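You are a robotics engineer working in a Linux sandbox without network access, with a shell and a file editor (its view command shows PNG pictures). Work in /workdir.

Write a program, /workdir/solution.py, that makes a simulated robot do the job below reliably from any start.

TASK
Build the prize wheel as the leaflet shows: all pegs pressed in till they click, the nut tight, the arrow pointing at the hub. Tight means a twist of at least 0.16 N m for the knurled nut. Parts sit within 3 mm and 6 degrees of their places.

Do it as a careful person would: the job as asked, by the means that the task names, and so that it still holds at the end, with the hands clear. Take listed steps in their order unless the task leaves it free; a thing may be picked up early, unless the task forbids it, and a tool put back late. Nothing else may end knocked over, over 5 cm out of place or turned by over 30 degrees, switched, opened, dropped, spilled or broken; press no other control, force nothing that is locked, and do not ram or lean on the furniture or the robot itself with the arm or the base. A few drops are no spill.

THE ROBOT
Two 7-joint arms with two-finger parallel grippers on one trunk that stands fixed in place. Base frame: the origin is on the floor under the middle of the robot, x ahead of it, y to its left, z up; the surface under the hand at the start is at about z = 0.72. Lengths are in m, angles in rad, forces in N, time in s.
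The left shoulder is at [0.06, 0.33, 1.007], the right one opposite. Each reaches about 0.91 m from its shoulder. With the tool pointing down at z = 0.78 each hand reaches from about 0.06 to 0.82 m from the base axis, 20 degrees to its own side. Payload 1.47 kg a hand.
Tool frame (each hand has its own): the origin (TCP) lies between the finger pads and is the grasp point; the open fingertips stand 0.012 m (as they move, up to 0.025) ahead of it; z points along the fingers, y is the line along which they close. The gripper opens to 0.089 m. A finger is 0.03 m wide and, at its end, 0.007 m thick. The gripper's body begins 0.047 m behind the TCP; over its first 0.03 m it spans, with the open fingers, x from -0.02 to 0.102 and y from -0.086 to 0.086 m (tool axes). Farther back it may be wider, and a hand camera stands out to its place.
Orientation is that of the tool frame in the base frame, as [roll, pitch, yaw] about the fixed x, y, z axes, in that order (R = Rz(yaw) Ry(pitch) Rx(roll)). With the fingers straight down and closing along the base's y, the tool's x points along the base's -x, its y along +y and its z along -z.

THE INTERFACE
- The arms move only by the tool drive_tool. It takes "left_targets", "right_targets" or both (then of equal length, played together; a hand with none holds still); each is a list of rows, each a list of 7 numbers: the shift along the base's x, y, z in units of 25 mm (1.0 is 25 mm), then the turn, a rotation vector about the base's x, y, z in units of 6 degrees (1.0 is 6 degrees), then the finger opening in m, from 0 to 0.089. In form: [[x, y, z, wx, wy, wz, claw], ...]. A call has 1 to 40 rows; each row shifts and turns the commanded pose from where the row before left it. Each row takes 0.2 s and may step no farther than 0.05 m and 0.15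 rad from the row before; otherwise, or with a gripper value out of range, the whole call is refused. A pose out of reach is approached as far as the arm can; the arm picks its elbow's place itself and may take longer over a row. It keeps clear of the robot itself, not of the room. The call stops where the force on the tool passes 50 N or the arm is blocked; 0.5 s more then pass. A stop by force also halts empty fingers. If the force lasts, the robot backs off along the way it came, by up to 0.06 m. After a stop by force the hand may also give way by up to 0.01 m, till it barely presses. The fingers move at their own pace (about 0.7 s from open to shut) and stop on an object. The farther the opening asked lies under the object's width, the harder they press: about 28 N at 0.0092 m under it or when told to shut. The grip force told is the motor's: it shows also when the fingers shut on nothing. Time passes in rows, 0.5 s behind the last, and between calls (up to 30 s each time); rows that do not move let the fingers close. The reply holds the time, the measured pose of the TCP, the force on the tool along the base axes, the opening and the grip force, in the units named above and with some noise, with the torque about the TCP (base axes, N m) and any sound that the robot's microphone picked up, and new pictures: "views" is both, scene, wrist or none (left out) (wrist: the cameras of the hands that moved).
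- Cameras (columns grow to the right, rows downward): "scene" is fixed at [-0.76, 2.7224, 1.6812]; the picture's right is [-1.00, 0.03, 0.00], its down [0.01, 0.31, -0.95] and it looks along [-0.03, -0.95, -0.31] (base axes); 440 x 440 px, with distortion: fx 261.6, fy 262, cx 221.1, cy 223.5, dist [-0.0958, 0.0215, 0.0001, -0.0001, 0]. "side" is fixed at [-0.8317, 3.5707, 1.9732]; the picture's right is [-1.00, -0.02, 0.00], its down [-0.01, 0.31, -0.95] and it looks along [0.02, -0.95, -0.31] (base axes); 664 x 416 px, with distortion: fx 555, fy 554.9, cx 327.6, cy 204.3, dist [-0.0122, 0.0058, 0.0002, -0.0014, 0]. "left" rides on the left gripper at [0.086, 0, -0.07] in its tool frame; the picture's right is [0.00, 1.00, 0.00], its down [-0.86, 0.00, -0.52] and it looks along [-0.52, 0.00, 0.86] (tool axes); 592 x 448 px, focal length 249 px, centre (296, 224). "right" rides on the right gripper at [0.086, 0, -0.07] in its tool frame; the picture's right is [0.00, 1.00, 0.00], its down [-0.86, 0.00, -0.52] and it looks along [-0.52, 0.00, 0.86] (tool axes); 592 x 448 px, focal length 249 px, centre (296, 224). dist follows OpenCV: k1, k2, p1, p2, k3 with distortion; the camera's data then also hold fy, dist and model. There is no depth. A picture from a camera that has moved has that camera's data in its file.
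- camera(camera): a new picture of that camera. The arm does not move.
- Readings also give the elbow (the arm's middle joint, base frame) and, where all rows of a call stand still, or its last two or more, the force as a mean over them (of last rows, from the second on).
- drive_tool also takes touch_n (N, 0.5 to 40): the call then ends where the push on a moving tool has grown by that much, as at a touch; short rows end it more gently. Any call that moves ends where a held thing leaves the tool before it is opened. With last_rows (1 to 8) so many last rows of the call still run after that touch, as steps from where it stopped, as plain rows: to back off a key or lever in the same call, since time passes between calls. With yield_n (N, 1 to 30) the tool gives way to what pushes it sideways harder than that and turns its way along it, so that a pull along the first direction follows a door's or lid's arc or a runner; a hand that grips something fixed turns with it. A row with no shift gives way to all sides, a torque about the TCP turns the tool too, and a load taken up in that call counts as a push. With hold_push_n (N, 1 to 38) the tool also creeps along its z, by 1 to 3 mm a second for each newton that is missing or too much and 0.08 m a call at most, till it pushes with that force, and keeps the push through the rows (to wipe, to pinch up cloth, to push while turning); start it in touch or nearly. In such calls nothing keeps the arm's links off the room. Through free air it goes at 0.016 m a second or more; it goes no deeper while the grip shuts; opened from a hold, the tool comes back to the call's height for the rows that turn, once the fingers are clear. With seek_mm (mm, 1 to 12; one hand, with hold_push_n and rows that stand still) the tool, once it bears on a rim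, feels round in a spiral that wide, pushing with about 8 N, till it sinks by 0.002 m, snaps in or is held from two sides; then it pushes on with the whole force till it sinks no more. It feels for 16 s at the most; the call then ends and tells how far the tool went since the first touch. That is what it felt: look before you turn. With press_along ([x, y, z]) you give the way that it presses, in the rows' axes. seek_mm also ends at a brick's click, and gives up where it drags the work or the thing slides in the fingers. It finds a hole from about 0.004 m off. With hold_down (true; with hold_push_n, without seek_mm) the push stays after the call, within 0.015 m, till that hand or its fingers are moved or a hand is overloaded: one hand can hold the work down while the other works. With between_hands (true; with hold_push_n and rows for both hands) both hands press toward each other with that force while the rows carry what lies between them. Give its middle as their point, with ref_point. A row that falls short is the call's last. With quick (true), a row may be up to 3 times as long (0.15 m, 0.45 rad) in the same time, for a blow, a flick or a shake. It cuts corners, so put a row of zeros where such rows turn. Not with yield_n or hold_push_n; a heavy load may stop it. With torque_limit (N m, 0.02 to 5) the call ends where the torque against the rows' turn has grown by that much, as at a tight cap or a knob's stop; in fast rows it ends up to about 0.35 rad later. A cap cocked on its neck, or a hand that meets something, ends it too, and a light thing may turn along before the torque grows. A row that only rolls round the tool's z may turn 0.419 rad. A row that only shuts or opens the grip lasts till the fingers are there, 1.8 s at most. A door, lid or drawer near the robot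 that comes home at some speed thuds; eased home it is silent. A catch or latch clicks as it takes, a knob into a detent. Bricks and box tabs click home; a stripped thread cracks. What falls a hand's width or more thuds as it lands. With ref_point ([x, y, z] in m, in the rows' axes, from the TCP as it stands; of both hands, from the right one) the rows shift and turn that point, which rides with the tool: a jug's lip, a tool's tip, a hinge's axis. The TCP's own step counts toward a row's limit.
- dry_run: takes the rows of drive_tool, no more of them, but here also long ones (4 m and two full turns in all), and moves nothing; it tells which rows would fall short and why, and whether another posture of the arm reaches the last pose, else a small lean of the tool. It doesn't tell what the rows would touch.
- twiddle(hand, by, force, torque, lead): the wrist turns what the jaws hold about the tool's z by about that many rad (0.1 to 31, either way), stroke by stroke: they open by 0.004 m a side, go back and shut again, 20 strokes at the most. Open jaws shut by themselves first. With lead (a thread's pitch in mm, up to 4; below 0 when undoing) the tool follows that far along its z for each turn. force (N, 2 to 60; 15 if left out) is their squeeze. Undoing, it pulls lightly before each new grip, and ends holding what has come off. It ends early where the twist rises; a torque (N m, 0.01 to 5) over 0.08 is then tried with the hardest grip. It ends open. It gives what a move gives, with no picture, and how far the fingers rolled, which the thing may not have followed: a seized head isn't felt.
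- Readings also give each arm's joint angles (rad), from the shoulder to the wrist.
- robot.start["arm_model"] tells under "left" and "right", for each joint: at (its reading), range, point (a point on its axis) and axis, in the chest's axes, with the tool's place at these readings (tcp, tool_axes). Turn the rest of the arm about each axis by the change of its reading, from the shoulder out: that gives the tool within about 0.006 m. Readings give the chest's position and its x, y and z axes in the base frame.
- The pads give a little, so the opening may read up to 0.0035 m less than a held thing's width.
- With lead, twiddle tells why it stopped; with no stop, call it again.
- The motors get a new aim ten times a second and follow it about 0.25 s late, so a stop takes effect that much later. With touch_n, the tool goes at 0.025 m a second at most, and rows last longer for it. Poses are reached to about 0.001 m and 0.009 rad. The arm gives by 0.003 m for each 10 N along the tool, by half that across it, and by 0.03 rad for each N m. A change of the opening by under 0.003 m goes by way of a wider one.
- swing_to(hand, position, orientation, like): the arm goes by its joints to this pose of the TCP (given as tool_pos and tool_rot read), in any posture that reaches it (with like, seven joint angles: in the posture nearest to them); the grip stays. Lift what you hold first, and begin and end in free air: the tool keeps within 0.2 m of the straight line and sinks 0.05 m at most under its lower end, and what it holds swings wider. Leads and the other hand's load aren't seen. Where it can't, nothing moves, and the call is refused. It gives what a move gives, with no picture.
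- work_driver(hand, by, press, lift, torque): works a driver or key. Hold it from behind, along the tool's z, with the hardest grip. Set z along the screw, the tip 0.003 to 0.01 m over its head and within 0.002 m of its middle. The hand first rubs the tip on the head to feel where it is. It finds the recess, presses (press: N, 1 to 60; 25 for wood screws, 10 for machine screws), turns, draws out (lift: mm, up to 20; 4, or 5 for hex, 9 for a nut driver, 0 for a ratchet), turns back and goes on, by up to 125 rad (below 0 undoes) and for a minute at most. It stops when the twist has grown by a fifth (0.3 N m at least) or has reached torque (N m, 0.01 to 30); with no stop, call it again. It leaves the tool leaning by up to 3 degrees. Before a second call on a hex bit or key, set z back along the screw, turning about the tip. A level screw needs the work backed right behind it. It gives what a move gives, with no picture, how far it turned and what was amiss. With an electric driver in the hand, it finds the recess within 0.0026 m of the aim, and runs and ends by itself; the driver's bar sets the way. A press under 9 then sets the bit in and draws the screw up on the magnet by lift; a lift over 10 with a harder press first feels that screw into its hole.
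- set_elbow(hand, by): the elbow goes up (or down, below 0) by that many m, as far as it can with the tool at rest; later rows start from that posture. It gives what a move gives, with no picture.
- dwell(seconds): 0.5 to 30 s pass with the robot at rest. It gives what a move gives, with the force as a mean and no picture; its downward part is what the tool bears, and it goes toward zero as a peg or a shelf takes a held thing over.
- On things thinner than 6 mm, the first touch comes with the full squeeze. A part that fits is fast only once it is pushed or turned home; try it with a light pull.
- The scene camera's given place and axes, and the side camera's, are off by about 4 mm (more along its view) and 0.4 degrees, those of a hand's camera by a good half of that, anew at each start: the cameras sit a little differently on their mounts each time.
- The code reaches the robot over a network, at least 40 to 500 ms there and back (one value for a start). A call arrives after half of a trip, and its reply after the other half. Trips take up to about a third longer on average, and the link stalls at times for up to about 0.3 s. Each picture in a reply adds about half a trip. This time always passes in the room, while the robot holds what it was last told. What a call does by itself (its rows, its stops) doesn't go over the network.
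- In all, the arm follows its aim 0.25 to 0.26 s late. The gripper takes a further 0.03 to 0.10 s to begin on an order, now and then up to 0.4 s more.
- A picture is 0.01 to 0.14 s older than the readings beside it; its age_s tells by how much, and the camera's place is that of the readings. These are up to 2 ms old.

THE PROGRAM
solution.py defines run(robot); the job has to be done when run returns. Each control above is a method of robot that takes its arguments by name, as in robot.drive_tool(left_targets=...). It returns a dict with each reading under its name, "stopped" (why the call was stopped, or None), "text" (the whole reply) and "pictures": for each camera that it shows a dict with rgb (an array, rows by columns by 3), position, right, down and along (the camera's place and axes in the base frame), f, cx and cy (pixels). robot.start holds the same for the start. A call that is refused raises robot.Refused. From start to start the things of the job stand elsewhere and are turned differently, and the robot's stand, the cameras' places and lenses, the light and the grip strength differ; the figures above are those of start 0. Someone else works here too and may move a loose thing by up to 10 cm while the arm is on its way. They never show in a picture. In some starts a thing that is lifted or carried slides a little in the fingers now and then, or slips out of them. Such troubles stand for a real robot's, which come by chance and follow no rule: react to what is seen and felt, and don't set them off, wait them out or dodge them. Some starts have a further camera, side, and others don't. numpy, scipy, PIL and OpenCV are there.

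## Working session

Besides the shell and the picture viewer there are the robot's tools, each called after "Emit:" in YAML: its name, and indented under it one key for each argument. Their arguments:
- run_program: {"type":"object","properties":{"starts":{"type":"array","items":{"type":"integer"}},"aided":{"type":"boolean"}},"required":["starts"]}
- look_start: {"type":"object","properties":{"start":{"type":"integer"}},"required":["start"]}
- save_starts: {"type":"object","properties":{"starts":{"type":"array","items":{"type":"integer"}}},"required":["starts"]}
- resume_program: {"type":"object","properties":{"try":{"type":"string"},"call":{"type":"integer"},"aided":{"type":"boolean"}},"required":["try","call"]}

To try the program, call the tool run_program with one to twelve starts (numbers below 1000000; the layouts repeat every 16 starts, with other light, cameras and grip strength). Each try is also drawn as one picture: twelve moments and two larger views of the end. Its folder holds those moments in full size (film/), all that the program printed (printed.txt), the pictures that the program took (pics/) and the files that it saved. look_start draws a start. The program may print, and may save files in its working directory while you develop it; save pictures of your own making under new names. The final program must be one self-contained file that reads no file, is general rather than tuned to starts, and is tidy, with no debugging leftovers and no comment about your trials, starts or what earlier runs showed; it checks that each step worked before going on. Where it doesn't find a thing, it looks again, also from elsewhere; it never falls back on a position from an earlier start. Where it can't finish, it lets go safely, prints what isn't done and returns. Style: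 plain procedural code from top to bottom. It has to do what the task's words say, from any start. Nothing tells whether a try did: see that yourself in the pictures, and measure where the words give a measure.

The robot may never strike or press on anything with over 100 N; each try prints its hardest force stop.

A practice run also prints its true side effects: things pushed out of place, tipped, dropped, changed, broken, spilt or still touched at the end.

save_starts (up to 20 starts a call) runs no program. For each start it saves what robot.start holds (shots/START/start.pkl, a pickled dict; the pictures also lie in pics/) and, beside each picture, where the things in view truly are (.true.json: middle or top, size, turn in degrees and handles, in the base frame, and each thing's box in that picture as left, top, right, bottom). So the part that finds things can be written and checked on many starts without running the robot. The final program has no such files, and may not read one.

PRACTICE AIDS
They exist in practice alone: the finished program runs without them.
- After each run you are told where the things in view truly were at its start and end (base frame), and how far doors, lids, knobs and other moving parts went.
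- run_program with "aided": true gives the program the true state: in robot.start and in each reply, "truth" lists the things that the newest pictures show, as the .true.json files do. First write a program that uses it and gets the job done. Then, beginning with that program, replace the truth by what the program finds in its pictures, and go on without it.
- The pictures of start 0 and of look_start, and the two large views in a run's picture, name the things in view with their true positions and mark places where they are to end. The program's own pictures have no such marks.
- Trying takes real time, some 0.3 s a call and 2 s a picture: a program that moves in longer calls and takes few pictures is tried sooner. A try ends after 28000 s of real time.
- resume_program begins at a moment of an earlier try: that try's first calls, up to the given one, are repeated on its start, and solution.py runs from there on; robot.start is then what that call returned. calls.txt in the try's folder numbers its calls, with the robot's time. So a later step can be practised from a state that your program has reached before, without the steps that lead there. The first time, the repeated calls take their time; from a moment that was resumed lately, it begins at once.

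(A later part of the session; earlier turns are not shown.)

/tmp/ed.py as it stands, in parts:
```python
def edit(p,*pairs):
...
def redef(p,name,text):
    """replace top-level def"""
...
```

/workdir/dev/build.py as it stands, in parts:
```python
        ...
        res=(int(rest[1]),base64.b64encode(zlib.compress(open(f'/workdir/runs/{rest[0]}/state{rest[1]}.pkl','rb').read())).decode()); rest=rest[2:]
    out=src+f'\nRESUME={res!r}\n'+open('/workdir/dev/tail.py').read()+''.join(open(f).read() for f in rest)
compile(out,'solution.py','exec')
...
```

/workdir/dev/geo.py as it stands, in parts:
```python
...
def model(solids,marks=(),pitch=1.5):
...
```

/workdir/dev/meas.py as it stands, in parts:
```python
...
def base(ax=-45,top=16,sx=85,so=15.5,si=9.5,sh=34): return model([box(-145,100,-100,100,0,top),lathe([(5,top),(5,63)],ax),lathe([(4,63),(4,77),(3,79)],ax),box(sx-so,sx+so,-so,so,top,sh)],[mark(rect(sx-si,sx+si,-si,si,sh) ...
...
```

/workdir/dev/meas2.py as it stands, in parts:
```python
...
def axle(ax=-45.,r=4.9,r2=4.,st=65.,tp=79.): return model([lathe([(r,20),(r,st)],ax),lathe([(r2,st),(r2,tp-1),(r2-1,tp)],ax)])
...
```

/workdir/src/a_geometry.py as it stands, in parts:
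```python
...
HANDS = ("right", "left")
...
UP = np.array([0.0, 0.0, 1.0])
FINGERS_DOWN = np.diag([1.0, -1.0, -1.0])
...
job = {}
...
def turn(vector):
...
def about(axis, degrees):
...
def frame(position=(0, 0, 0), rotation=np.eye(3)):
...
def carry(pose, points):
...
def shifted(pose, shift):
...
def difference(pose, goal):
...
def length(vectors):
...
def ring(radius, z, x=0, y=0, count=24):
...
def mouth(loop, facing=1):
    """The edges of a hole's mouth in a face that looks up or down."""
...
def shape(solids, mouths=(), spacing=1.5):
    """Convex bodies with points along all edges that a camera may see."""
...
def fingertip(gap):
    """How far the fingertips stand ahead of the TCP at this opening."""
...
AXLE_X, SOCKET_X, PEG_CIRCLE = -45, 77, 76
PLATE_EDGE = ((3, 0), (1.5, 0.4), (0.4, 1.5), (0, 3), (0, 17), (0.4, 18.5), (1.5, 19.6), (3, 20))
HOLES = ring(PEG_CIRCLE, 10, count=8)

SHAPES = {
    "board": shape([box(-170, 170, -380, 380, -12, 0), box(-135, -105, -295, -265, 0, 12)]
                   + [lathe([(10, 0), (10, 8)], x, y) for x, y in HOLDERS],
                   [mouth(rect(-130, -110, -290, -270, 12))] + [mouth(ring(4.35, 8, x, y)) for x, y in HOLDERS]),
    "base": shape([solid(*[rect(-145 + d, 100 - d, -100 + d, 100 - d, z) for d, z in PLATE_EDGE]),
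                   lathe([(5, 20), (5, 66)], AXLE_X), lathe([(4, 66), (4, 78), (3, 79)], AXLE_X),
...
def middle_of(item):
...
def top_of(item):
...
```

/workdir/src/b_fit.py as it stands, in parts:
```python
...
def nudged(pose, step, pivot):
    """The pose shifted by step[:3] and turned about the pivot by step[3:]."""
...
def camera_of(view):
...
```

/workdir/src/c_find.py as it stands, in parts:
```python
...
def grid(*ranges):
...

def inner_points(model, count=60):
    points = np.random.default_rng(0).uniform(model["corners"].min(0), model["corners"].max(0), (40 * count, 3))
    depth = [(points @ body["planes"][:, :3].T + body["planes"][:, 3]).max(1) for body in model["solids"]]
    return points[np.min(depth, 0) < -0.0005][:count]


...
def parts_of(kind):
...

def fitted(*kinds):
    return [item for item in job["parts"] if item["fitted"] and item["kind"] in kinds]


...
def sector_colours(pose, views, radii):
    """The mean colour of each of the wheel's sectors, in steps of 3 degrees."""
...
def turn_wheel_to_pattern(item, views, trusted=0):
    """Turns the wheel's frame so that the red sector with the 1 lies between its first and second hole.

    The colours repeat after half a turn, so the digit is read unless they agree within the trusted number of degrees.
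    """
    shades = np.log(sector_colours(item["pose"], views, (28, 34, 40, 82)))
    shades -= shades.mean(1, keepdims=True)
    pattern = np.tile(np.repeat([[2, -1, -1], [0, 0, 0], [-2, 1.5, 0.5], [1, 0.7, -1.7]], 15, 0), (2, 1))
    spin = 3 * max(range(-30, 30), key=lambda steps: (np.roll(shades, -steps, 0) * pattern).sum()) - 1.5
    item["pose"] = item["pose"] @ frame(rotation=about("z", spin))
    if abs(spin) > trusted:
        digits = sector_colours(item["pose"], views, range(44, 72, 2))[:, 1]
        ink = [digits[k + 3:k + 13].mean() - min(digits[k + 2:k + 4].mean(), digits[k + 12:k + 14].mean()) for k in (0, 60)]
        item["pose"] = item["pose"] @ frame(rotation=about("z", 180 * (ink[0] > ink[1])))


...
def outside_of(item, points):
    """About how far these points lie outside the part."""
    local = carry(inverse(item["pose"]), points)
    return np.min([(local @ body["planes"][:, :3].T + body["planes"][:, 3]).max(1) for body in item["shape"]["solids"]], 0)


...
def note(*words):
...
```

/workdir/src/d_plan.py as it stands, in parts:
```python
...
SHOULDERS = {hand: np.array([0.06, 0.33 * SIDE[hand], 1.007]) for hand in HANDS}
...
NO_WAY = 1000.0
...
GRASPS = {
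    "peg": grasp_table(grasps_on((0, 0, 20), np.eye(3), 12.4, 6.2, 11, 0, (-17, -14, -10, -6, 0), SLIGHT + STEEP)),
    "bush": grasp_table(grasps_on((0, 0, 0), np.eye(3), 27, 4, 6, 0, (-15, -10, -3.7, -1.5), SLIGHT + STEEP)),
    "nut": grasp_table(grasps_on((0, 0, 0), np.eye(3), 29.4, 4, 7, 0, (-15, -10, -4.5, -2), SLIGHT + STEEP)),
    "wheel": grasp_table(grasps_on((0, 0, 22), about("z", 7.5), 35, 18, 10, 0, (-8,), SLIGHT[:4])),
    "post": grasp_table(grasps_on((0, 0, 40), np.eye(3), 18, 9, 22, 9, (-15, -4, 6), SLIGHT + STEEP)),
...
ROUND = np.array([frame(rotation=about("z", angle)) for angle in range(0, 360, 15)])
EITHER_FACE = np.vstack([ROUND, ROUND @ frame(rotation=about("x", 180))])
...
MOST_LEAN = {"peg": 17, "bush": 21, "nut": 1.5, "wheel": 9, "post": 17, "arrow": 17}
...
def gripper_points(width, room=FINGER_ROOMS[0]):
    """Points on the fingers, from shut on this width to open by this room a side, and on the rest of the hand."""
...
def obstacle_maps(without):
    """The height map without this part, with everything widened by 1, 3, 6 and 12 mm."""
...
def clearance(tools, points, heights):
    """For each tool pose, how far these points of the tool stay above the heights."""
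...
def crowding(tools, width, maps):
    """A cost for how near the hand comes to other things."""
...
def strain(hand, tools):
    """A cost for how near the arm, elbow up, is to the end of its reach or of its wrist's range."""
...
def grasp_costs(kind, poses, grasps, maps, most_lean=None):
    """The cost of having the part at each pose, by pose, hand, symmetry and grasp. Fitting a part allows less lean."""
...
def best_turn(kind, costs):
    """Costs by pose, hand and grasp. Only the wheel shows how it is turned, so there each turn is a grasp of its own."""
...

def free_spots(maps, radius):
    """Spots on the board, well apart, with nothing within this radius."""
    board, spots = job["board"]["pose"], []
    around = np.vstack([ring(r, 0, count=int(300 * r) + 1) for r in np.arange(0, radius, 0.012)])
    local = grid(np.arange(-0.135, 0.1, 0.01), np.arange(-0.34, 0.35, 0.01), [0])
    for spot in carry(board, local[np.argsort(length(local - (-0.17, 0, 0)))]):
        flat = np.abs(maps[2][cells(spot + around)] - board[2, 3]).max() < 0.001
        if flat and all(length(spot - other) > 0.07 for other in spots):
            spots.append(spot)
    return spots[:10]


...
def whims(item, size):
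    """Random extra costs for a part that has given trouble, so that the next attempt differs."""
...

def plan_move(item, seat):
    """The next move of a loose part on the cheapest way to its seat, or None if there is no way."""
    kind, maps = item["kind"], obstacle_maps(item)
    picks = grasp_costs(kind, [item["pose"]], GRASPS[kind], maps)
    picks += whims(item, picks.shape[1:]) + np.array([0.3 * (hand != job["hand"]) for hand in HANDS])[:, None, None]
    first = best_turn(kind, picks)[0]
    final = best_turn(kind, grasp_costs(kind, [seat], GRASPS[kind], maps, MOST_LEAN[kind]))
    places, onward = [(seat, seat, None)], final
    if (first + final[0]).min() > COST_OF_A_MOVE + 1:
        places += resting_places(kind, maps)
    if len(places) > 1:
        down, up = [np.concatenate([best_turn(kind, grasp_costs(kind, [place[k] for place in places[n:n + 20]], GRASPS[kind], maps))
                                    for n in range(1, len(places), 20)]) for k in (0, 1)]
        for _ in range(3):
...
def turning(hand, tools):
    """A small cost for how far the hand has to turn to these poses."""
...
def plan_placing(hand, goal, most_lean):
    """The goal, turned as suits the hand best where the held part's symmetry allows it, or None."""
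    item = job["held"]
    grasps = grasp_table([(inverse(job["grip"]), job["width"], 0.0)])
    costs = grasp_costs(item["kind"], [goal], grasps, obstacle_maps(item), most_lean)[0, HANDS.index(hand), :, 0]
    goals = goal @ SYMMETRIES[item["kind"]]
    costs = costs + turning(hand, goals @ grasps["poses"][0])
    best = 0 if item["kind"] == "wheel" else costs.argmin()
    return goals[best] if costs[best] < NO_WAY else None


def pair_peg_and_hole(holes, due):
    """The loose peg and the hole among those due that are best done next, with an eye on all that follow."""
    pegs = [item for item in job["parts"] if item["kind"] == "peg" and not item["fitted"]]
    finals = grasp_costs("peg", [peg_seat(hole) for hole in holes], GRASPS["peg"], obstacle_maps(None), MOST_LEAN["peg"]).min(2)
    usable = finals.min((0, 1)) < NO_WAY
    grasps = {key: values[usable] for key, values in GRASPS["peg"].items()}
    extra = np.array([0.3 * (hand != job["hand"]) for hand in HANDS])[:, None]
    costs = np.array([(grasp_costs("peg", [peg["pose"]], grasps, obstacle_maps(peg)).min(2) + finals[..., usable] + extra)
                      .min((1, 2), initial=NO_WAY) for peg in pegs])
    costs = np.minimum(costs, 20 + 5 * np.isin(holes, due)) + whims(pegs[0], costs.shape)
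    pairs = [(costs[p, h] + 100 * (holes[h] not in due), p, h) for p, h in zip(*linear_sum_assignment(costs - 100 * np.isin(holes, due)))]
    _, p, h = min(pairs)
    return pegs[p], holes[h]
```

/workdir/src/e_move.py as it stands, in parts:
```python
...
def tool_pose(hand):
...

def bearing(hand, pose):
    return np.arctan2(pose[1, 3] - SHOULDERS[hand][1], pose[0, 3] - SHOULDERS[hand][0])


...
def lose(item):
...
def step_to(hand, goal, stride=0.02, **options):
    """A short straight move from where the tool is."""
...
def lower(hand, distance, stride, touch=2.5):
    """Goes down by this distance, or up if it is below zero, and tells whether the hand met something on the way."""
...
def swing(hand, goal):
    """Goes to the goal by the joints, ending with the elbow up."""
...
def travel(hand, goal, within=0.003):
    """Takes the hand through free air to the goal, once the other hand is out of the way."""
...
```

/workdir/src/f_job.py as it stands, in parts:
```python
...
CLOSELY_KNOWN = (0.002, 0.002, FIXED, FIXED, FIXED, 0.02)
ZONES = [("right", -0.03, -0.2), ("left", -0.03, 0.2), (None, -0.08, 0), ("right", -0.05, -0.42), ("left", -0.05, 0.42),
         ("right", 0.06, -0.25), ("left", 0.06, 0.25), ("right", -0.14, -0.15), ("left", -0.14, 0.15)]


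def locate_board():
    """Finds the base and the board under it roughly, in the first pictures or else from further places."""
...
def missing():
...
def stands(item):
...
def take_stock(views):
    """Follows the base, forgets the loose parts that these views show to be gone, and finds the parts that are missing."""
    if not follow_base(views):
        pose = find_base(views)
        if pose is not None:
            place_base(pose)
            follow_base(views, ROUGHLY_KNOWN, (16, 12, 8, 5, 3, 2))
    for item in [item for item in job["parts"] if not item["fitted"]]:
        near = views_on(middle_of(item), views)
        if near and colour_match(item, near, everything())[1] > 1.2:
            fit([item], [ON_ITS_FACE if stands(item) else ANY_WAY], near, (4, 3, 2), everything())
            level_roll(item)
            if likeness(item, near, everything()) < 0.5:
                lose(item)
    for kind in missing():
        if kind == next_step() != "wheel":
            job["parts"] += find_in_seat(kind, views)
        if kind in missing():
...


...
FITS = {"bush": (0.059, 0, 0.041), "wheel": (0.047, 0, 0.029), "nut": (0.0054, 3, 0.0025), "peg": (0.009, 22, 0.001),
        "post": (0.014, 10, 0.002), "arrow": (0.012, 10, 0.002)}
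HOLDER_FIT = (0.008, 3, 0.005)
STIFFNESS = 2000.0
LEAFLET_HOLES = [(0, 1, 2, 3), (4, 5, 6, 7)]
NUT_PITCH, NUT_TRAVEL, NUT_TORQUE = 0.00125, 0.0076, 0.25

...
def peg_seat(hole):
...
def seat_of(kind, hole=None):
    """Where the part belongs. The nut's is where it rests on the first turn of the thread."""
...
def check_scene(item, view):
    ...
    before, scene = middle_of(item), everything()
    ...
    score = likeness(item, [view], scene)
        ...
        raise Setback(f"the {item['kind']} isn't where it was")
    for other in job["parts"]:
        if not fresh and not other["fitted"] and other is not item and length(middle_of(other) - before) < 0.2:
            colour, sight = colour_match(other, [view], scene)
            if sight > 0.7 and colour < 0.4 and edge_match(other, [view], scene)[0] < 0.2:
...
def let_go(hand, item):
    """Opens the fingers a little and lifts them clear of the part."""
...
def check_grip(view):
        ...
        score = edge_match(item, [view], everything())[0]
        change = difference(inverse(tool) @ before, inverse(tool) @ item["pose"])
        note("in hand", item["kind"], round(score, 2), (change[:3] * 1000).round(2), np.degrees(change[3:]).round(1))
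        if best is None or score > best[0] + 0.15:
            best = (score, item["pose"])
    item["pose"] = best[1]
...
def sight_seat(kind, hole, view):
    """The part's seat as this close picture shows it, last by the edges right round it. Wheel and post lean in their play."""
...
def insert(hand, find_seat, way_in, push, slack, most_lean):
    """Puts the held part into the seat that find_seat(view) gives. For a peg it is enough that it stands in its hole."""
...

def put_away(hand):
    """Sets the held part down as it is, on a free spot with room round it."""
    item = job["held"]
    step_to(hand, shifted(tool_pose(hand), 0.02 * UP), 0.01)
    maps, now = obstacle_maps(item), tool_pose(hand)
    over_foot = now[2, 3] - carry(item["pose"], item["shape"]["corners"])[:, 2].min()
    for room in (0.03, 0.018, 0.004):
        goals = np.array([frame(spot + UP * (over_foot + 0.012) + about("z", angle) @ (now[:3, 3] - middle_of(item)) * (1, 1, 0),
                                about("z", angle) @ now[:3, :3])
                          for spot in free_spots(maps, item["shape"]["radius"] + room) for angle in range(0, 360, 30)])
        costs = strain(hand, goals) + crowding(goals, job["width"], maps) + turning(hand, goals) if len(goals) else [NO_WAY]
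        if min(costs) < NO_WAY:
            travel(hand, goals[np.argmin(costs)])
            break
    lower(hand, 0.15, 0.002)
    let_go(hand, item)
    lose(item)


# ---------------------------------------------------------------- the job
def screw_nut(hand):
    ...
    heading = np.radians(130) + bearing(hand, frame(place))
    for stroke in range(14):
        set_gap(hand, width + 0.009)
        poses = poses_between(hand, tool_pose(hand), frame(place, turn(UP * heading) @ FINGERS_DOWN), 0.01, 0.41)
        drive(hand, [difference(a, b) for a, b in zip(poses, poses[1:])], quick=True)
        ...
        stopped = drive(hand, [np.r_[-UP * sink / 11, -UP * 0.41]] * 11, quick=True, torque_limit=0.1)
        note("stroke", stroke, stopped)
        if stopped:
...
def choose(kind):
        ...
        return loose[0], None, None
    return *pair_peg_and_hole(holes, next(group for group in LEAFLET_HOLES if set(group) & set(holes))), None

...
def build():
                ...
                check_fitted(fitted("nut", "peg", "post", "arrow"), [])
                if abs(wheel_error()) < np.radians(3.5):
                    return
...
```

```bash
cd /workdir && ls start0/pics pics dev; cat start0/pics/000_right.json | head -50
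```

```text
dev:
brief.sh
build.py
cal.pkl
cal0.py
cal2.py
cal3.py
cal4.py
common.py
ed.py
fingers.py
fix0.pkl
fix1.pkl
fix2.pkl
geo.py
kin.py
lib0.py
lib1.py
lint.py
list.py
m1.png
m2.png
m3.png
m4.png
m7.png
mc.py
meas.py
meas2.py
meas3.py
mont.py
py
t1.py
t2.py
t3.py
t4.py
t5.py
tail.py

pics:

start0/pics:
000_left.json
000_left.png
000_right.json
000_right.png
000_scene.json
000_scene.png
000_side.json
000_side.png
{"position": [0.3562, -0.2159, 1.1441], "right": [0.002, 1.0, 0.0017], "down": [0.8565, -0.0026, 0.5161], "along": [0.5161, 0.0004, -0.8565], "f": 249.0, "cx": 296.0, "cy": 224.0, "age_s": 0.051}
```

```bash
cd /workdir && python dev/build.py clean && awk 'length>120{c++} END{print c, "over 120"}' solution.py && awk 'length>130{print FILENAME":"FNR": "length}' solution.py | wc -l && awk 'length>125 && !/note\(/{print FILENAME":"FNR": "length}' src/*.py; cat dev/lint.py dev/ed.py; python -m pyflakes solution.py 2>&1 | head
```

```text
1859 lines
42 over 120
6
src/a_geometry.py:165: 129
src/c_find.py:55: 126
src/d_plan.py:87: 137
src/d_plan.py:247: 132
src/d_plan.py:303: 128
src/d_plan.py:310: 138
src/e_move.py:95: 129
src/e_move.py:97: 127
src/e_move.py:130: 134
src/f_job.py:203: 132
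src/f_job.py:281: 126
src/f_job.py:439: 129
src/f_job.py:515: 126
src/f_job.py:566: 130
src/f_job.py:567: 141
src/f_job.py:584: 128
src/f_job.py:596: 130
import ast,builtins,sys
src=open('/workdir/solution.py').read(); t=ast.parse(src)
defined=set(dir(builtins))
for n in ast.walk(t):
    if isinstance(n,(ast.FunctionDef,ast.ClassDef)): defined.add(n.name)
    if isinstance(n,ast.Name) and isinstance(n.ctx,ast.Store): defined.add(n.id)
    if isinstance(n,ast.arg): defined.add(n.arg)
    if isinstance(n,ast.alias): defined.add(n.asname or n.name)
    if isinstance(n,ast.ExceptHandler): defined.add(n.name)
used={n.id for n in ast.walk(t) if isinstance(n,ast.Name) and isinstance(n.ctx,ast.Load)}
print('undefined',used-defined)
top={n.name for n in t.body if isinstance(n,(ast.FunctionDef,ast.ClassDef))}|{x.id for n in t.body if isinstance(n,ast.Assign) for tg in n.targets for x in ast.walk(tg) if isinstance(x,ast.Name) and isinstance(x.ctx,ast.Store)}
print('unused',top-used-{'run'})
for f in t.body:
    if isinstance(f,ast.FunctionDef):
        st={x.id for x in ast.walk(f) if isinstance(x,ast.Name) and isinstance(x.ctx,ast.Store)}|{a.arg for a in f.args.args}; ld={x.id for x in ast.walk(f) if isinstance(x,ast.Name) and isinstance(x.ctx,ast.Load)}
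        if st-ld-{'_'}: print(f.name,'unused locals',st-ld-{'_'})
        if st&top: print(f.name,'shadows',st&top)
def edit(p,*pairs):
    p='/workdir/src/'+p if '/' not in p else p
    s=open(p).read()
    for a,b in pairs:
        assert a in s,(p,a)
        s=s.replace(a,b)
    open(p,'w').write(s)
def redef(p,name,text):
    """replace top-level def"""
    import ast
    p='/workdir/src/'+p; s=open(p).read(); L=s.split('\n')
    n=next(n for n in ast.parse(s).body if getattr(n,'name','')==name)
    a=min([n.lineno]+[d.lineno for d in n.decorator_list])-1
    if text: L[a:n.end_lineno]=text.strip('\n').split('\n')
    else: del L[a:n.end_lineno+2]
    open(p,'w').write('\n'.join(L))
python3.13: No module named pyflakes
```

```bash
cd /workdir && awk 'length>120 && !/note\(/{print FILENAME":"FNR": "$0}' src/*.py | sed 's/src\///'; python dev/lint.py
```

```text
a_geometry.py:114:             rows += [[*(a + (b - a) * (i + 0.5) / count), *((b - a) / count), *one, *other, sharp] for i in range(count)]
a_geometry.py:165:                    + [mouth(np.array([inner, outer]))[:1] for inner, outer in zip(ring(22, 10, count=8), ring(66, 10, count=8))],
b_fit.py:159:         slopes, misses, weights, step = np.vstack(slopes), np.concatenate(misses), np.concatenate(weights), np.zeros(size)
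c_find.py:55:             cv2.fillConvexPoly(covered, cv2.convexHull(np.c_[columns - columns.min(), rows - rows.min()].astype(np.int32)), 1)
c_find.py:70:             spots = carry(job["board"]["pose"], grid(np.arange(-0.16, 0.165, 0.01), np.arange(-0.37, 0.375, 0.01), [0.001]))
c_find.py:254:         ink = [digits[k + 3:k + 13].mean() - min(digits[k + 2:k + 4].mean(), digits[k + 12:k + 14].mean()) for k in (0, 60)]
c_find.py:289:     usual = 1 - 0.5 * ((local[:, 0] < -0.215) | (local[:, 0] > 0.18) | (spots[:, 2] > job["board"]["pose"][2, 3] + 0.0205))
c_find.py:304:     return np.min([(local @ body["planes"][:, :3].T + body["planes"][:, 3]).max(1) for body in item["shape"]["solids"]], 0)
d_plan.py:56: SYMMETRIES = {"peg": ROUND, "bush": EITHER_FACE, "nut": EITHER_FACE, "wheel": ROUND, "post": ROUND[::6], "arrow": ROUND[:1]}
d_plan.py:87:                     width, touching = round(np.ptp(held), 3), min((held < held.min() + 0.0005).sum(), (held > held.max() - 0.0005).sum())
d_plan.py:172:     possible = (span < 0.64) & (lifted < 0.646) & (span > 0.24) & (roll < 150) & (flex > 20) & (flex < 140) & (twist < 95)
d_plan.py:195:     """Costs by pose, hand and grasp. Only the wheel shows how it is turned, so there each turn is a grasp of its own."""
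d_plan.py:212:     """Where the part can be set down on its way: the pose it is let go in, the pose it then has, and how deep it goes in."""
d_plan.py:247:         down, up = [np.concatenate([best_turn(kind, grasp_costs(kind, [place[k] for place in places[n:n + 20]], GRASPS[kind], maps))
d_plan.py:303:     finals = grasp_costs("peg", [peg_seat(hole) for hole in holes], GRASPS["peg"], obstacle_maps(None), MOST_LEAN["peg"]).min(2)
d_plan.py:307:     costs = np.array([(grasp_costs("peg", [peg["pose"]], grasps, obstacle_maps(peg)).min(2) + finals[..., usable] + extra)
d_plan.py:310:     pairs = [(costs[p, h] + 100 * (holes[h] not in due), p, h) for p, h in zip(*linear_sum_assignment(costs - 100 * np.isin(holes, due)))]
e_move.py:95:     count = int(max(length(goal[:3, 3] - start[:3, 3]) / stride, (length(lean1 - lean0) + abs(heading1 - heading0)) / angle)) + 1
e_move.py:97:                   turn(lean0 + share * (lean1 - lean0)) @ turn(UP * (heading0 + share * (heading1 - heading0))) @ FINGERS_DOWN)
e_move.py:118:     swing(hand, frame(SHOULDERS[hand] + about("z", np.degrees(angle)) @ (0.52, 0, -0.04), turn(UP * angle) @ FINGERS_DOWN))
e_move.py:122:     """Up, across and down to the goal, clear of what is on the way and of any loose part that may have been put there."""
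e_move.py:126:         points = np.vstack([points, carry(job["grip"], np.vstack([item["shape"]["corners"], item["shape"]["points"][::4]]))])
e_move.py:130:         heights = heights.clip(max([top_of(other) for other in job["parts"] if other is not item and not other["fitted"]], default=0))
f_job.py:35:     for angle, pitch, out, up in ((130, -5, 0.17, 0.27), (45, 20, 0.08, 0.3), (-45, 20, 0.08, 0.3), (-130, -5, 0.17, 0.27)):
f_job.py:39:         choices = np.array([shifted(pose, about("z", facing) @ (back, 0, 0)) for back in (0, 0.04, -0.04, -0.08, -0.12)])
f_job.py:40:         usable = (strain(hand, choices) < NO_WAY) & (clearance(choices, np.vstack(gripper_points(0.08)), heights) > 0.02)
f_job.py:75:     """Follows the base, forgets the loose parts that these views show to be gone, and finds the parts that are missing."""
f_job.py:162:         rivals = [dict(base, pose=shifted(base["pose"], shift)) for shift in ring(0.0025, 0, count=4)] + [dict(job["base"])]
f_job.py:178: # By kind: how far the part goes in from its first touch, how hard it is pushed home, and how far short it may be let go.
f_job.py:203:     x, z, heading = {"bush": (AXLE_X, 26, 0), "wheel": (AXLE_X, 32, -90), "nut": (AXLE_X, 80.6, 0), "post": (SOCKET_X, 20, 0)}[kind]
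f_job.py:281:     """The part's seat as this close picture shows it, last by the edges right round it. Wheel and post lean in their play."""
f_job.py:338:     """Slides the part down the axle. Where it catches on the axle's shoulder, it is pushed, or lifted and set on anew."""
f_job.py:355:     """Pushes the part down in small steps, giving way to the side. Tells whether it clicked or bears the push in its seat.
f_job.py:389:     """Puts the held part into the seat that find_seat(view) gives. For a peg it is enough that it stands in its hole."""
f_job.py:439:         goals = np.array([frame(spot + UP * (over_foot + 0.012) + about("z", angle) @ (now[:3, 3] - middle_of(item)) * (1, 1, 0),
f_job.py:442:         costs = strain(hand, goals) + crowding(goals, job["width"], maps) + turning(hand, goals) if len(goals) else [NO_WAY]
f_job.py:500:     poses = [nudged(start, np.r_[0, 0, 0, UP * angle], hub) for angle in np.linspace(0, spin, int(abs(spin) / 0.04) + 2)]
f_job.py:515:     angles, play = change[3:] if item["kind"] in ("post", "arrow") else change[3:5], 0.002 if item["kind"] == "peg" else 0.003
f_job.py:566:     tools = frame(seat[:3, 3] + UP * (SHAPES["peg"]["corners"][:, 2].max() + fingertip(0))) @ ROUND @ frame(rotation=FINGERS_DOWN)
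f_job.py:567:     costs = crowding(tools, 0.0, obstacle_maps(peg)) + [strain(hand, tools) + turning(hand, tools) + (hand != job["hand"]) for hand in HANDS]
f_job.py:584:     """Takes the part to its seat and keeps hold of it there, or else sets it down where it is better to get at. Tells which."""
f_job.py:596:         insert(hand, lambda view: sight_seat(kind, hole, view) if view else seat_of(kind, hole), *FITS[kind], MOST_LEAN[kind] + 2)
undefined set()
unused set()
check_grip unused locals {'change'}
screw_nut unused locals {'stroke'}
```

```bash
cd /workdir && cp -r src /tmp/src_015 && cat > /tmp/e1.py <<'EOF'
import sys; sys.path.insert(0,'/workdir/dev')
from ed import *
edit('a_geometry.py',
('''            rows += [[*(a + (b - a) * (i + 0.5) / count), *((b - a) / count), *one, *other, sharp] for i in range(count)]
''','''            piece = (b - a) / count
            rows += [[*(a + piece * (i + 0.5)), *piece, *one, *other, sharp] for i in range(count)]
'''),
('''HOLES = ring(PEG_CIRCLE, 10, count=8)
''','''HOLES = ring(PEG_CIRCLE, 10, count=8)
SPOKES = np.stack([ring(22, 10, count=8), ring(66, 10, count=8)], 1)
'''),
('''                   + [mouth(np.array([inner, outer]))[:1] for inner, outer in zip(ring(22, 10, count=8), ring(66, 10, count=8))],
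                   spacing=2),''','''                   + [mouth(spoke)[:1] for spoke in SPOKES], spacing=2),'''))
edit('b_fit.py',
('''        slopes, misses, weights, step = np.vstack(slopes), np.concatenate(misses), np.concatenate(weights), np.zeros(size)
''','''        slopes, misses, weights = np.vstack(slopes), np.concatenate(misses), np.concatenate(weights)
        step = np.zeros(size)
'''))
edit('c_find.py',
('''            cv2.fillConvexPoly(covered, cv2.convexHull(np.c_[columns - columns.min(), rows - rows.min()].astype(np.int32)), 1)
''','''            footprint = np.c_[columns - columns.min(), rows - rows.min()].astype(np.int32)
            cv2.fillConvexPoly(covered, cv2.convexHull(footprint), 1)
'''),
('''            spots = carry(job["board"]["pose"], grid(np.arange(-0.16, 0.165, 0.01), np.arange(-0.37, 0.375, 0.01), [0.001]))
            camera = camera_of(view)
''','''            local = grid(np.arange(-0.16, 0.165, 0.01), np.arange(-0.37, 0.375, 0.01), [0.001])
            spots, camera = carry(job["board"]["pose"], local), camera_of(view)
'''),
('''        digits = sector_colours(item["pose"], views, range(44, 72, 2))[:, 1]
        ink = [digits[k + 3:k + 13].mean() - min(digits[k + 2:k + 4].mean(), digits[k + 12:k + 14].mean()) for k in (0, 60)]
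''','''        halves = sector_colours(item["pose"], views, range(44, 72, 2))[:, 1].reshape(2, 60)
        ink = [half[3:13].mean() - min(half[2:4].mean(), half[12:14].mean()) for half in halves]
'''),
('''    usual = 1 - 0.5 * ((local[:, 0] < -0.215) | (local[:, 0] > 0.18) | (spots[:, 2] > job["board"]["pose"][2, 3] + 0.0205))
''','''    raised = spots[:, 2] > job["board"]["pose"][2, 3] + 0.0205
    usual = 1 - 0.5 * ((local[:, 0] < -0.215) | (local[:, 0] > 0.18) | raised)
'''),
('''    local = carry(inverse(item["pose"]), points)
    return np.min([(local @ body["planes"][:, :3].T + body["planes"][:, 3]).max(1) for body in item["shape"]["solids"]], 0)
''','''    return beyond_faces(item["shape"], carry(inverse(item["pose"]), points))
'''),
('''def inner_points(model, count=60):
    points = np.random.default_rng(0).uniform(model["corners"].min(0), model["corners"].max(0), (40 * count, 3))
    depth = [(points @ body["planes"][:, :3].T + body["planes"][:, 3]).max(1) for body in model["solids"]]
    return points[np.min(depth, 0) < -0.0005][:count]
''','''def beyond_faces(model, points):
    return np.min([(points @ body["planes"][:, :3].T + body["planes"][:, 3]).max(1) for body in model["solids"]], 0)


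def inner_points(model, count=60):
    points = np.random.default_rng(0).uniform(model["corners"].min(0), model["corners"].max(0), (40 * count, 3))
    return points[beyond_faces(model, points) < -0.0005][:count]
'''))
edit('d_plan.py',
('''SYMMETRIES = {"peg": ROUND, "bush": EITHER_FACE, "nut": EITHER_FACE, "wheel": ROUND, "post": ROUND[::6], "arrow": ROUND[:1]}
''','''SYMMETRIES = {"peg": ROUND, "bush": EITHER_FACE, "nut": EITHER_FACE, "wheel": ROUND, "post": ROUND[::6],
              "arrow": ROUND[:1]}
'''),
('''                    width, touching = round(np.ptp(held), 3), min((held < held.min() + 0.0005).sum(), (held > held.max() - 0.0005).sum())
''','''                    width = round(np.ptp(held), 3)
                    touching = min((held < held.min() + 0.0005).sum(), (held > held.max() - 0.0005).sum())
'''),
('''    possible = (span < 0.64) & (lifted < 0.646) & (span > 0.24) & (roll < 150) & (flex > 20) & (flex < 140) & (twist < 95)
    return np.where(possible, cost, NO_WAY)
''','''    in_reach = (span > 0.24) & (span < 0.64) & (lifted < 0.646)
    in_range = (roll < 150) & (flex > 20) & (flex < 140) & (twist < 95)
    return np.where(in_reach & in_range, cost, NO_WAY)
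'''),
('''"""Costs by pose, hand and grasp. Only the wheel shows how it is turned, so there each turn is a grasp of its own."""''',
 '''"""Costs by pose, hand and grasp. Only the wheel shows how it is turned, so each turn of it counts as a grasp."""'''),
('''"""Where the part can be set down on its way: the pose it is let go in, the pose it then has, and how deep it goes in."""''',
 '''"""Where the part can be set down on its way: its pose when let go, its pose then, and how deep it goes in."""'''),
('''        down, up = [np.concatenate([best_turn(kind, grasp_costs(kind, [place[k] for place in places[n:n + 20]], GRASPS[kind], maps))
                                    for n in range(1, len(places), 20)]) for k in (0, 1)]
''','''        down, up = [costs_at(kind, [place[k] for place in places[1:]], maps) for k in (0, 1)]
'''),
('''def free_spots(maps, radius):''','''def costs_at(kind, poses, maps):
    batches = [grasp_costs(kind, poses[n:n + 20], GRASPS[kind], maps) for n in range(0, len(poses), 20)]
    return np.concatenate([best_turn(kind, costs) for costs in batches])


def free_spots(maps, radius):'''),
('''    costs = grasp_costs(item["kind"], [goal], grasps, obstacle_maps(item), most_lean)[0, HANDS.index(hand), :, 0]
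''','''    nearly = shifted(goal, 0.0012 * UP)
    costs = grasp_costs(item["kind"], [nearly], grasps, obstacle_maps(item), most_lean)[0, HANDS.index(hand), :, 0]
'''))
redef('d_plan.py','pair_peg_and_hole','''
def pair_peg_and_hole(holes, due):
    """The loose peg and the hole among those due that are best done next, with an eye on all that follow."""
    pegs, seats = [item for item in parts_of("peg") if not item["fitted"]], [peg_seat(hole) for hole in holes]
    finals = grasp_costs("peg", seats, GRASPS["peg"], obstacle_maps(None), MOST_LEAN["peg"]).min(2)
    usable = finals.min((0, 1)) < NO_WAY
    grasps = {key: values[usable] for key, values in GRASPS["peg"].items()}
    finals = finals[..., usable] + hand_changes()[:, None]
    firsts = [grasp_costs("peg", [peg["pose"]], grasps, obstacle_maps(peg)).min(2) for peg in pegs]
    costs = np.array([(first + finals).min((1, 2), initial=NO_WAY) for first in firsts])
    is_due = np.isin(holes, due)
    costs = np.minimum(costs, 20 + 5 * is_due) + whims(pegs[0], costs.shape) - 100 * is_due
    peg, hole = min(zip(*linear_sum_assignment(costs)), key=lambda pair: costs[pair])
    return pegs[peg], holes[hole]
''')
edit('d_plan.py',
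('''    picks += whims(item, picks.shape[1:]) + np.array([0.3 * (hand != job["hand"]) for hand in HANDS])[:, None, None]
''','''    picks += whims(item, picks.shape[1:]) + hand_changes()[:, None, None]
'''),
('''def plan_move(item, seat):''','''def hand_changes():
    return np.array([0.3 * (hand != job["hand"]) for hand in HANDS])


def plan_move(item, seat):'''))
edit('e_move.py',
('''    count = int(max(length(goal[:3, 3] - start[:3, 3]) / stride, (length(lean1 - lean0) + abs(heading1 - heading0)) / angle)) + 1
    return [frame(start[:3, 3] + share * (goal[:3, 3] - start[:3, 3]),
                  turn(lean0 + share * (lean1 - lean0)) @ turn(UP * (heading0 + share * (heading1 - heading0))) @ FINGERS_DOWN)
            for share in np.linspace(0, 1, count + 1)]
''','''    shift, lean, spin = goal[:3, 3] - start[:3, 3], lean1 - lean0, heading1 - heading0
    count = int(max(length(shift) / stride, (length(lean) + abs(spin)) / angle)) + 1
    return [frame(start[:3, 3] + share * shift, turn(lean0 + share * lean) @ facing_down(heading0 + share * spin))
            for share in np.linspace(0, 1, count + 1)]
'''),
('''def bearing(hand, pose):''','''def facing_down(heading):
    return turn(UP * heading) @ FINGERS_DOWN


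def bearing(hand, pose):'''),
('''    swing(hand, frame(SHOULDERS[hand] + about("z", np.degrees(angle)) @ (0.52, 0, -0.04), turn(UP * angle) @ FINGERS_DOWN))
''','''    swing(hand, frame(SHOULDERS[hand] + turn(UP * angle) @ (0.52, 0, -0.04), facing_down(angle)))
'''),
('''"""Up, across and down to the goal, clear of what is on the way and of any loose part that may have been put there."""''',
 '''"""Up, across and down to the goal, clear of what is on the way and of any part that may have been put there."""'''),
('''        points = np.vstack([points, carry(job["grip"], np.vstack([item["shape"]["corners"], item["shape"]["points"][::4]]))])
''','''        load = np.vstack([item["shape"]["corners"], item["shape"]["points"][::4]])
        points = np.vstack([points, carry(job["grip"], load)])
'''),
('''        heights = heights.clip(max([top_of(other) for other in job["parts"] if other is not item and not other["fitted"]], default=0))
''','''        heights = heights.clip(max([top_of(other) for other in loose_parts() if other is not item], default=0))
'''))
edit('c_find.py',
('''def fitted(*kinds):''','''def loose_parts():
    return [item for item in job["parts"] if not item["fitted"]]


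def fitted(*kinds):'''))
edit('f_job.py',
('''    for angle, pitch, out, up in ((130, -5, 0.17, 0.27), (45, 20, 0.08, 0.3), (-45, 20, 0.08, 0.3), (-130, -5, 0.17, 0.27)):
''','''    hull, outward = np.vstack(gripper_points(0.08)), about("z", facing)[:, 0]
    for angle, pitch, out, up in VIEWPOINTS:
'''),
('''        choices = np.array([shifted(pose, about("z", facing) @ (back, 0, 0)) for back in (0, 0.04, -0.04, -0.08, -0.12)])
        usable = (strain(hand, choices) < NO_WAY) & (clearance(choices, np.vstack(gripper_points(0.08)), heights) > 0.02)
''','''        choices = np.array([shifted(pose, outward * farther) for farther in (0, 0.04, -0.04, -0.08, -0.12)])
        usable = (strain(hand, choices) < NO_WAY) & (clearance(choices, hull, heights) > 0.02)
'''),
('''ZONES = [("right", -0.03, -0.2), ("left", -0.03, 0.2), (None, -0.08, 0), ("right", -0.05, -0.42), ("left", -0.05, 0.42),
         ("right", 0.06, -0.25), ("left", 0.06, 0.25), ("right", -0.14, -0.15), ("left", -0.14, 0.15)]
''','''ZONES = [("right", -0.03, -0.2), ("left", -0.03, 0.2), (None, -0.08, 0), ("right", -0.05, -0.42), ("left", -0.05, 0.42),
         ("right", 0.06, -0.25), ("left", 0.06, 0.25), ("right", -0.14, -0.15), ("left", -0.14, 0.15)]
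# Round a zone's middle: the hand's heading and pitch, and how far out and up its camera stands.
VIEWPOINTS = ((130, -5, 0.17, 0.27), (45, 20, 0.08, 0.3), (-45, 20, 0.08, 0.3), (-130, -5, 0.17, 0.27))
'''),
('''"""Follows the base, forgets the loose parts that these views show to be gone, and finds the parts that are missing."""''',
 '''"""Follows the base, forgets the loose parts that these views show to be gone, and finds the missing ones."""'''),
('''    for item in [item for item in job["parts"] if not item["fitted"]]:
''','''    for item in loose_parts():
'''),
('''        rivals = [dict(base, pose=shifted(base["pose"], shift)) for shift in ring(0.0025, 0, count=4)] + [dict(job["base"])]
''','''        rivals = [dict(base, pose=shifted(base["pose"], shift)) for shift in ring(0.0025, 0, count=4)]
        rivals.append(dict(job["base"]))
'''),
('''# By kind: how far the part goes in from its first touch, how hard it is pushed home, and how far short it may be let go.
''','''# By kind: how far the part goes in from its first touch, how hard it is pushed, and how far short it may be let go.
'''),
('''HOLDER_FIT = (0.008, 3, 0.005)
''','''HOLDER_FIT = (0.008, 3, 0.005)
# By kind: the seat's x and z on the base in mm, and its heading.
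SEATS = {"bush": (AXLE_X, 26, 0), "wheel": (AXLE_X, 32, -90), "nut": (AXLE_X, 80.6, 0), "post": (SOCKET_X, 20, 0)}
'''),
('''    x, z, heading = {"bush": (AXLE_X, 26, 0), "wheel": (AXLE_X, 32, -90), "nut": (AXLE_X, 80.6, 0), "post": (SOCKET_X, 20, 0)}[kind]
''','''    x, z, heading = SEATS[kind]
'''),
('''"""The part's seat as this close picture shows it, last by the edges right round it. Wheel and post lean in their play."""''',
 '''"""The part's seat as this close picture shows it. Wheel and post may lean in their play."""'''),
('''"""Slides the part down the axle. Where it catches on the axle's shoulder, it is pushed, or lifted and set on anew."""''',
 '''"""Slides the part down the axle. If it catches on the axle's shoulder, it is pushed, or lifted and set anew."""'''),
('''"""Pushes the part down in small steps, giving way to the side. Tells whether it clicked or bears the push in its seat.
''','''"""Pushes the part down in small steps, giving way to the side. Tells whether it clicked or bears the push at home.
'''),
('''"""Puts the held part into the seat that find_seat(view) gives. For a peg it is enough that it stands in its hole."""''',
 '''"""Puts the held part into the seat that find_seat(view) gives. A peg need only come to stand in its hole."""'''),
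('''    poses = [nudged(start, np.r_[0, 0, 0, UP * angle], hub) for angle in np.linspace(0, spin, int(abs(spin) / 0.04) + 2)]
''','''    angles = np.linspace(0, spin, int(abs(spin) / 0.04) + 2)
    poses = [nudged(start, np.r_[0, 0, 0, UP * angle], hub) for angle in angles]
'''),
('''    angles, play = change[3:] if item["kind"] in ("post", "arrow") else change[3:5], 0.002 if item["kind"] == "peg" else 0.003
''','''    angles = change[3:] if item["kind"] in ("post", "arrow") else change[3:5]
    play = 0.002 if item["kind"] == "peg" else 0.003
'''),
('''    tools = frame(seat[:3, 3] + UP * (SHAPES["peg"]["corners"][:, 2].max() + fingertip(0))) @ ROUND @ frame(rotation=FINGERS_DOWN)
    costs = crowding(tools, 0.0, obstacle_maps(peg)) + [strain(hand, tools) + turning(hand, tools) + (hand != job["hand"]) for hand in HANDS]
''','''    over_head = seat[:3, 3] + UP * (SHAPES["peg"]["corners"][:, 2].max() + fingertip(0))
    tools = frame(over_head) @ ROUND @ frame(rotation=FINGERS_DOWN)
    efforts = [strain(hand, tools) + turning(hand, tools) + (hand != job["hand"]) for hand in HANDS]
    costs = crowding(tools, 0.0, obstacle_maps(peg)) + efforts
'''),
('''"""Takes the part to its seat and keeps hold of it there, or else sets it down where it is better to get at. Tells which."""''',
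 '''"""Takes the part to its seat and tells so, still holding it, or else sets it down where it is better to get at."""'''),
('''        insert(hand, lambda view: sight_seat(kind, hole, view) if view else seat_of(kind, hole), *FITS[kind], MOST_LEAN[kind] + 2)
''','''        insert(hand, lambda view: sight_seat(kind, hole, view) if view else seat_of(kind, hole),
               *FITS[kind], MOST_LEAN[kind] + 2)
'''),
('''        change = difference(inverse(tool) @ before, inverse(tool) @ item["pose"])
        note("in hand", item["kind"], round(score, 2), (change[:3] * 1000).round(2), np.degrees(change[3:]).round(1))
''','''        note("in hand", item["kind"], round(score, 2),
             (difference(inverse(tool) @ before, inverse(tool) @ item["pose"]) * ([1000] * 3 + [57.3] * 3)).round(2))
'''),
('''    for stroke in range(14):''','''    for _ in range(14):'''),
('''note("stroke", stroke, stopped)''','''note("stroke", stopped)'''),
('''frame(place, turn(UP * heading) @ FINGERS_DOWN)''','''frame(place, facing_down(heading))'''),
('''np.radians(3.5)''','''np.radians(1.5)'''),
('''    for other in job["parts"]:
        if not fresh and not other["fitted"] and other is not item and length(middle_of(other) - before) < 0.2:
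''','''    for other in loose_parts():
        if not fresh and other is not item and length(middle_of(other) - before) < 0.2:
'''))
redef('f_job.py','put_away','''
def put_away(hand):
    """Sets the held part down as it is, on a free spot with room round it."""
    item = job["held"]
    step_to(hand, shifted(tool_pose(hand), 0.02 * UP), 0.01)
    maps, now = obstacle_maps(item), tool_pose(hand)
    foot = np.r_[middle_of(item)[:2], carry(item["pose"], item["shape"]["corners"])[:, 2].min() - 0.012]
    for room in (0.03, 0.018, 0.004):
        spots = free_spots(maps, item["shape"]["radius"] + room)
        if spots:
            goals = np.array([frame(spot) @ spin @ shifted(now, -foot) for spot in spots for spin in ROUND[::2]])
            costs = strain(hand, goals) + crowding(goals, job["width"], maps) + turning(hand, goals)
            if costs.min() < NO_WAY:
                travel(hand, goals[costs.argmin()])
                break
    lower(hand, 0.15, 0.002)
    let_go(hand, item)
    lose(item)
''')
EOF
python /tmp/e1.py && python dev/build.py clean && python dev/lint.py && awk 'length>120{print FNR": "$0}' solution.py; dev/py -c "import solution" && echo ok
```

```text
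1896 lines
undefined set()
unused set()
ok
```

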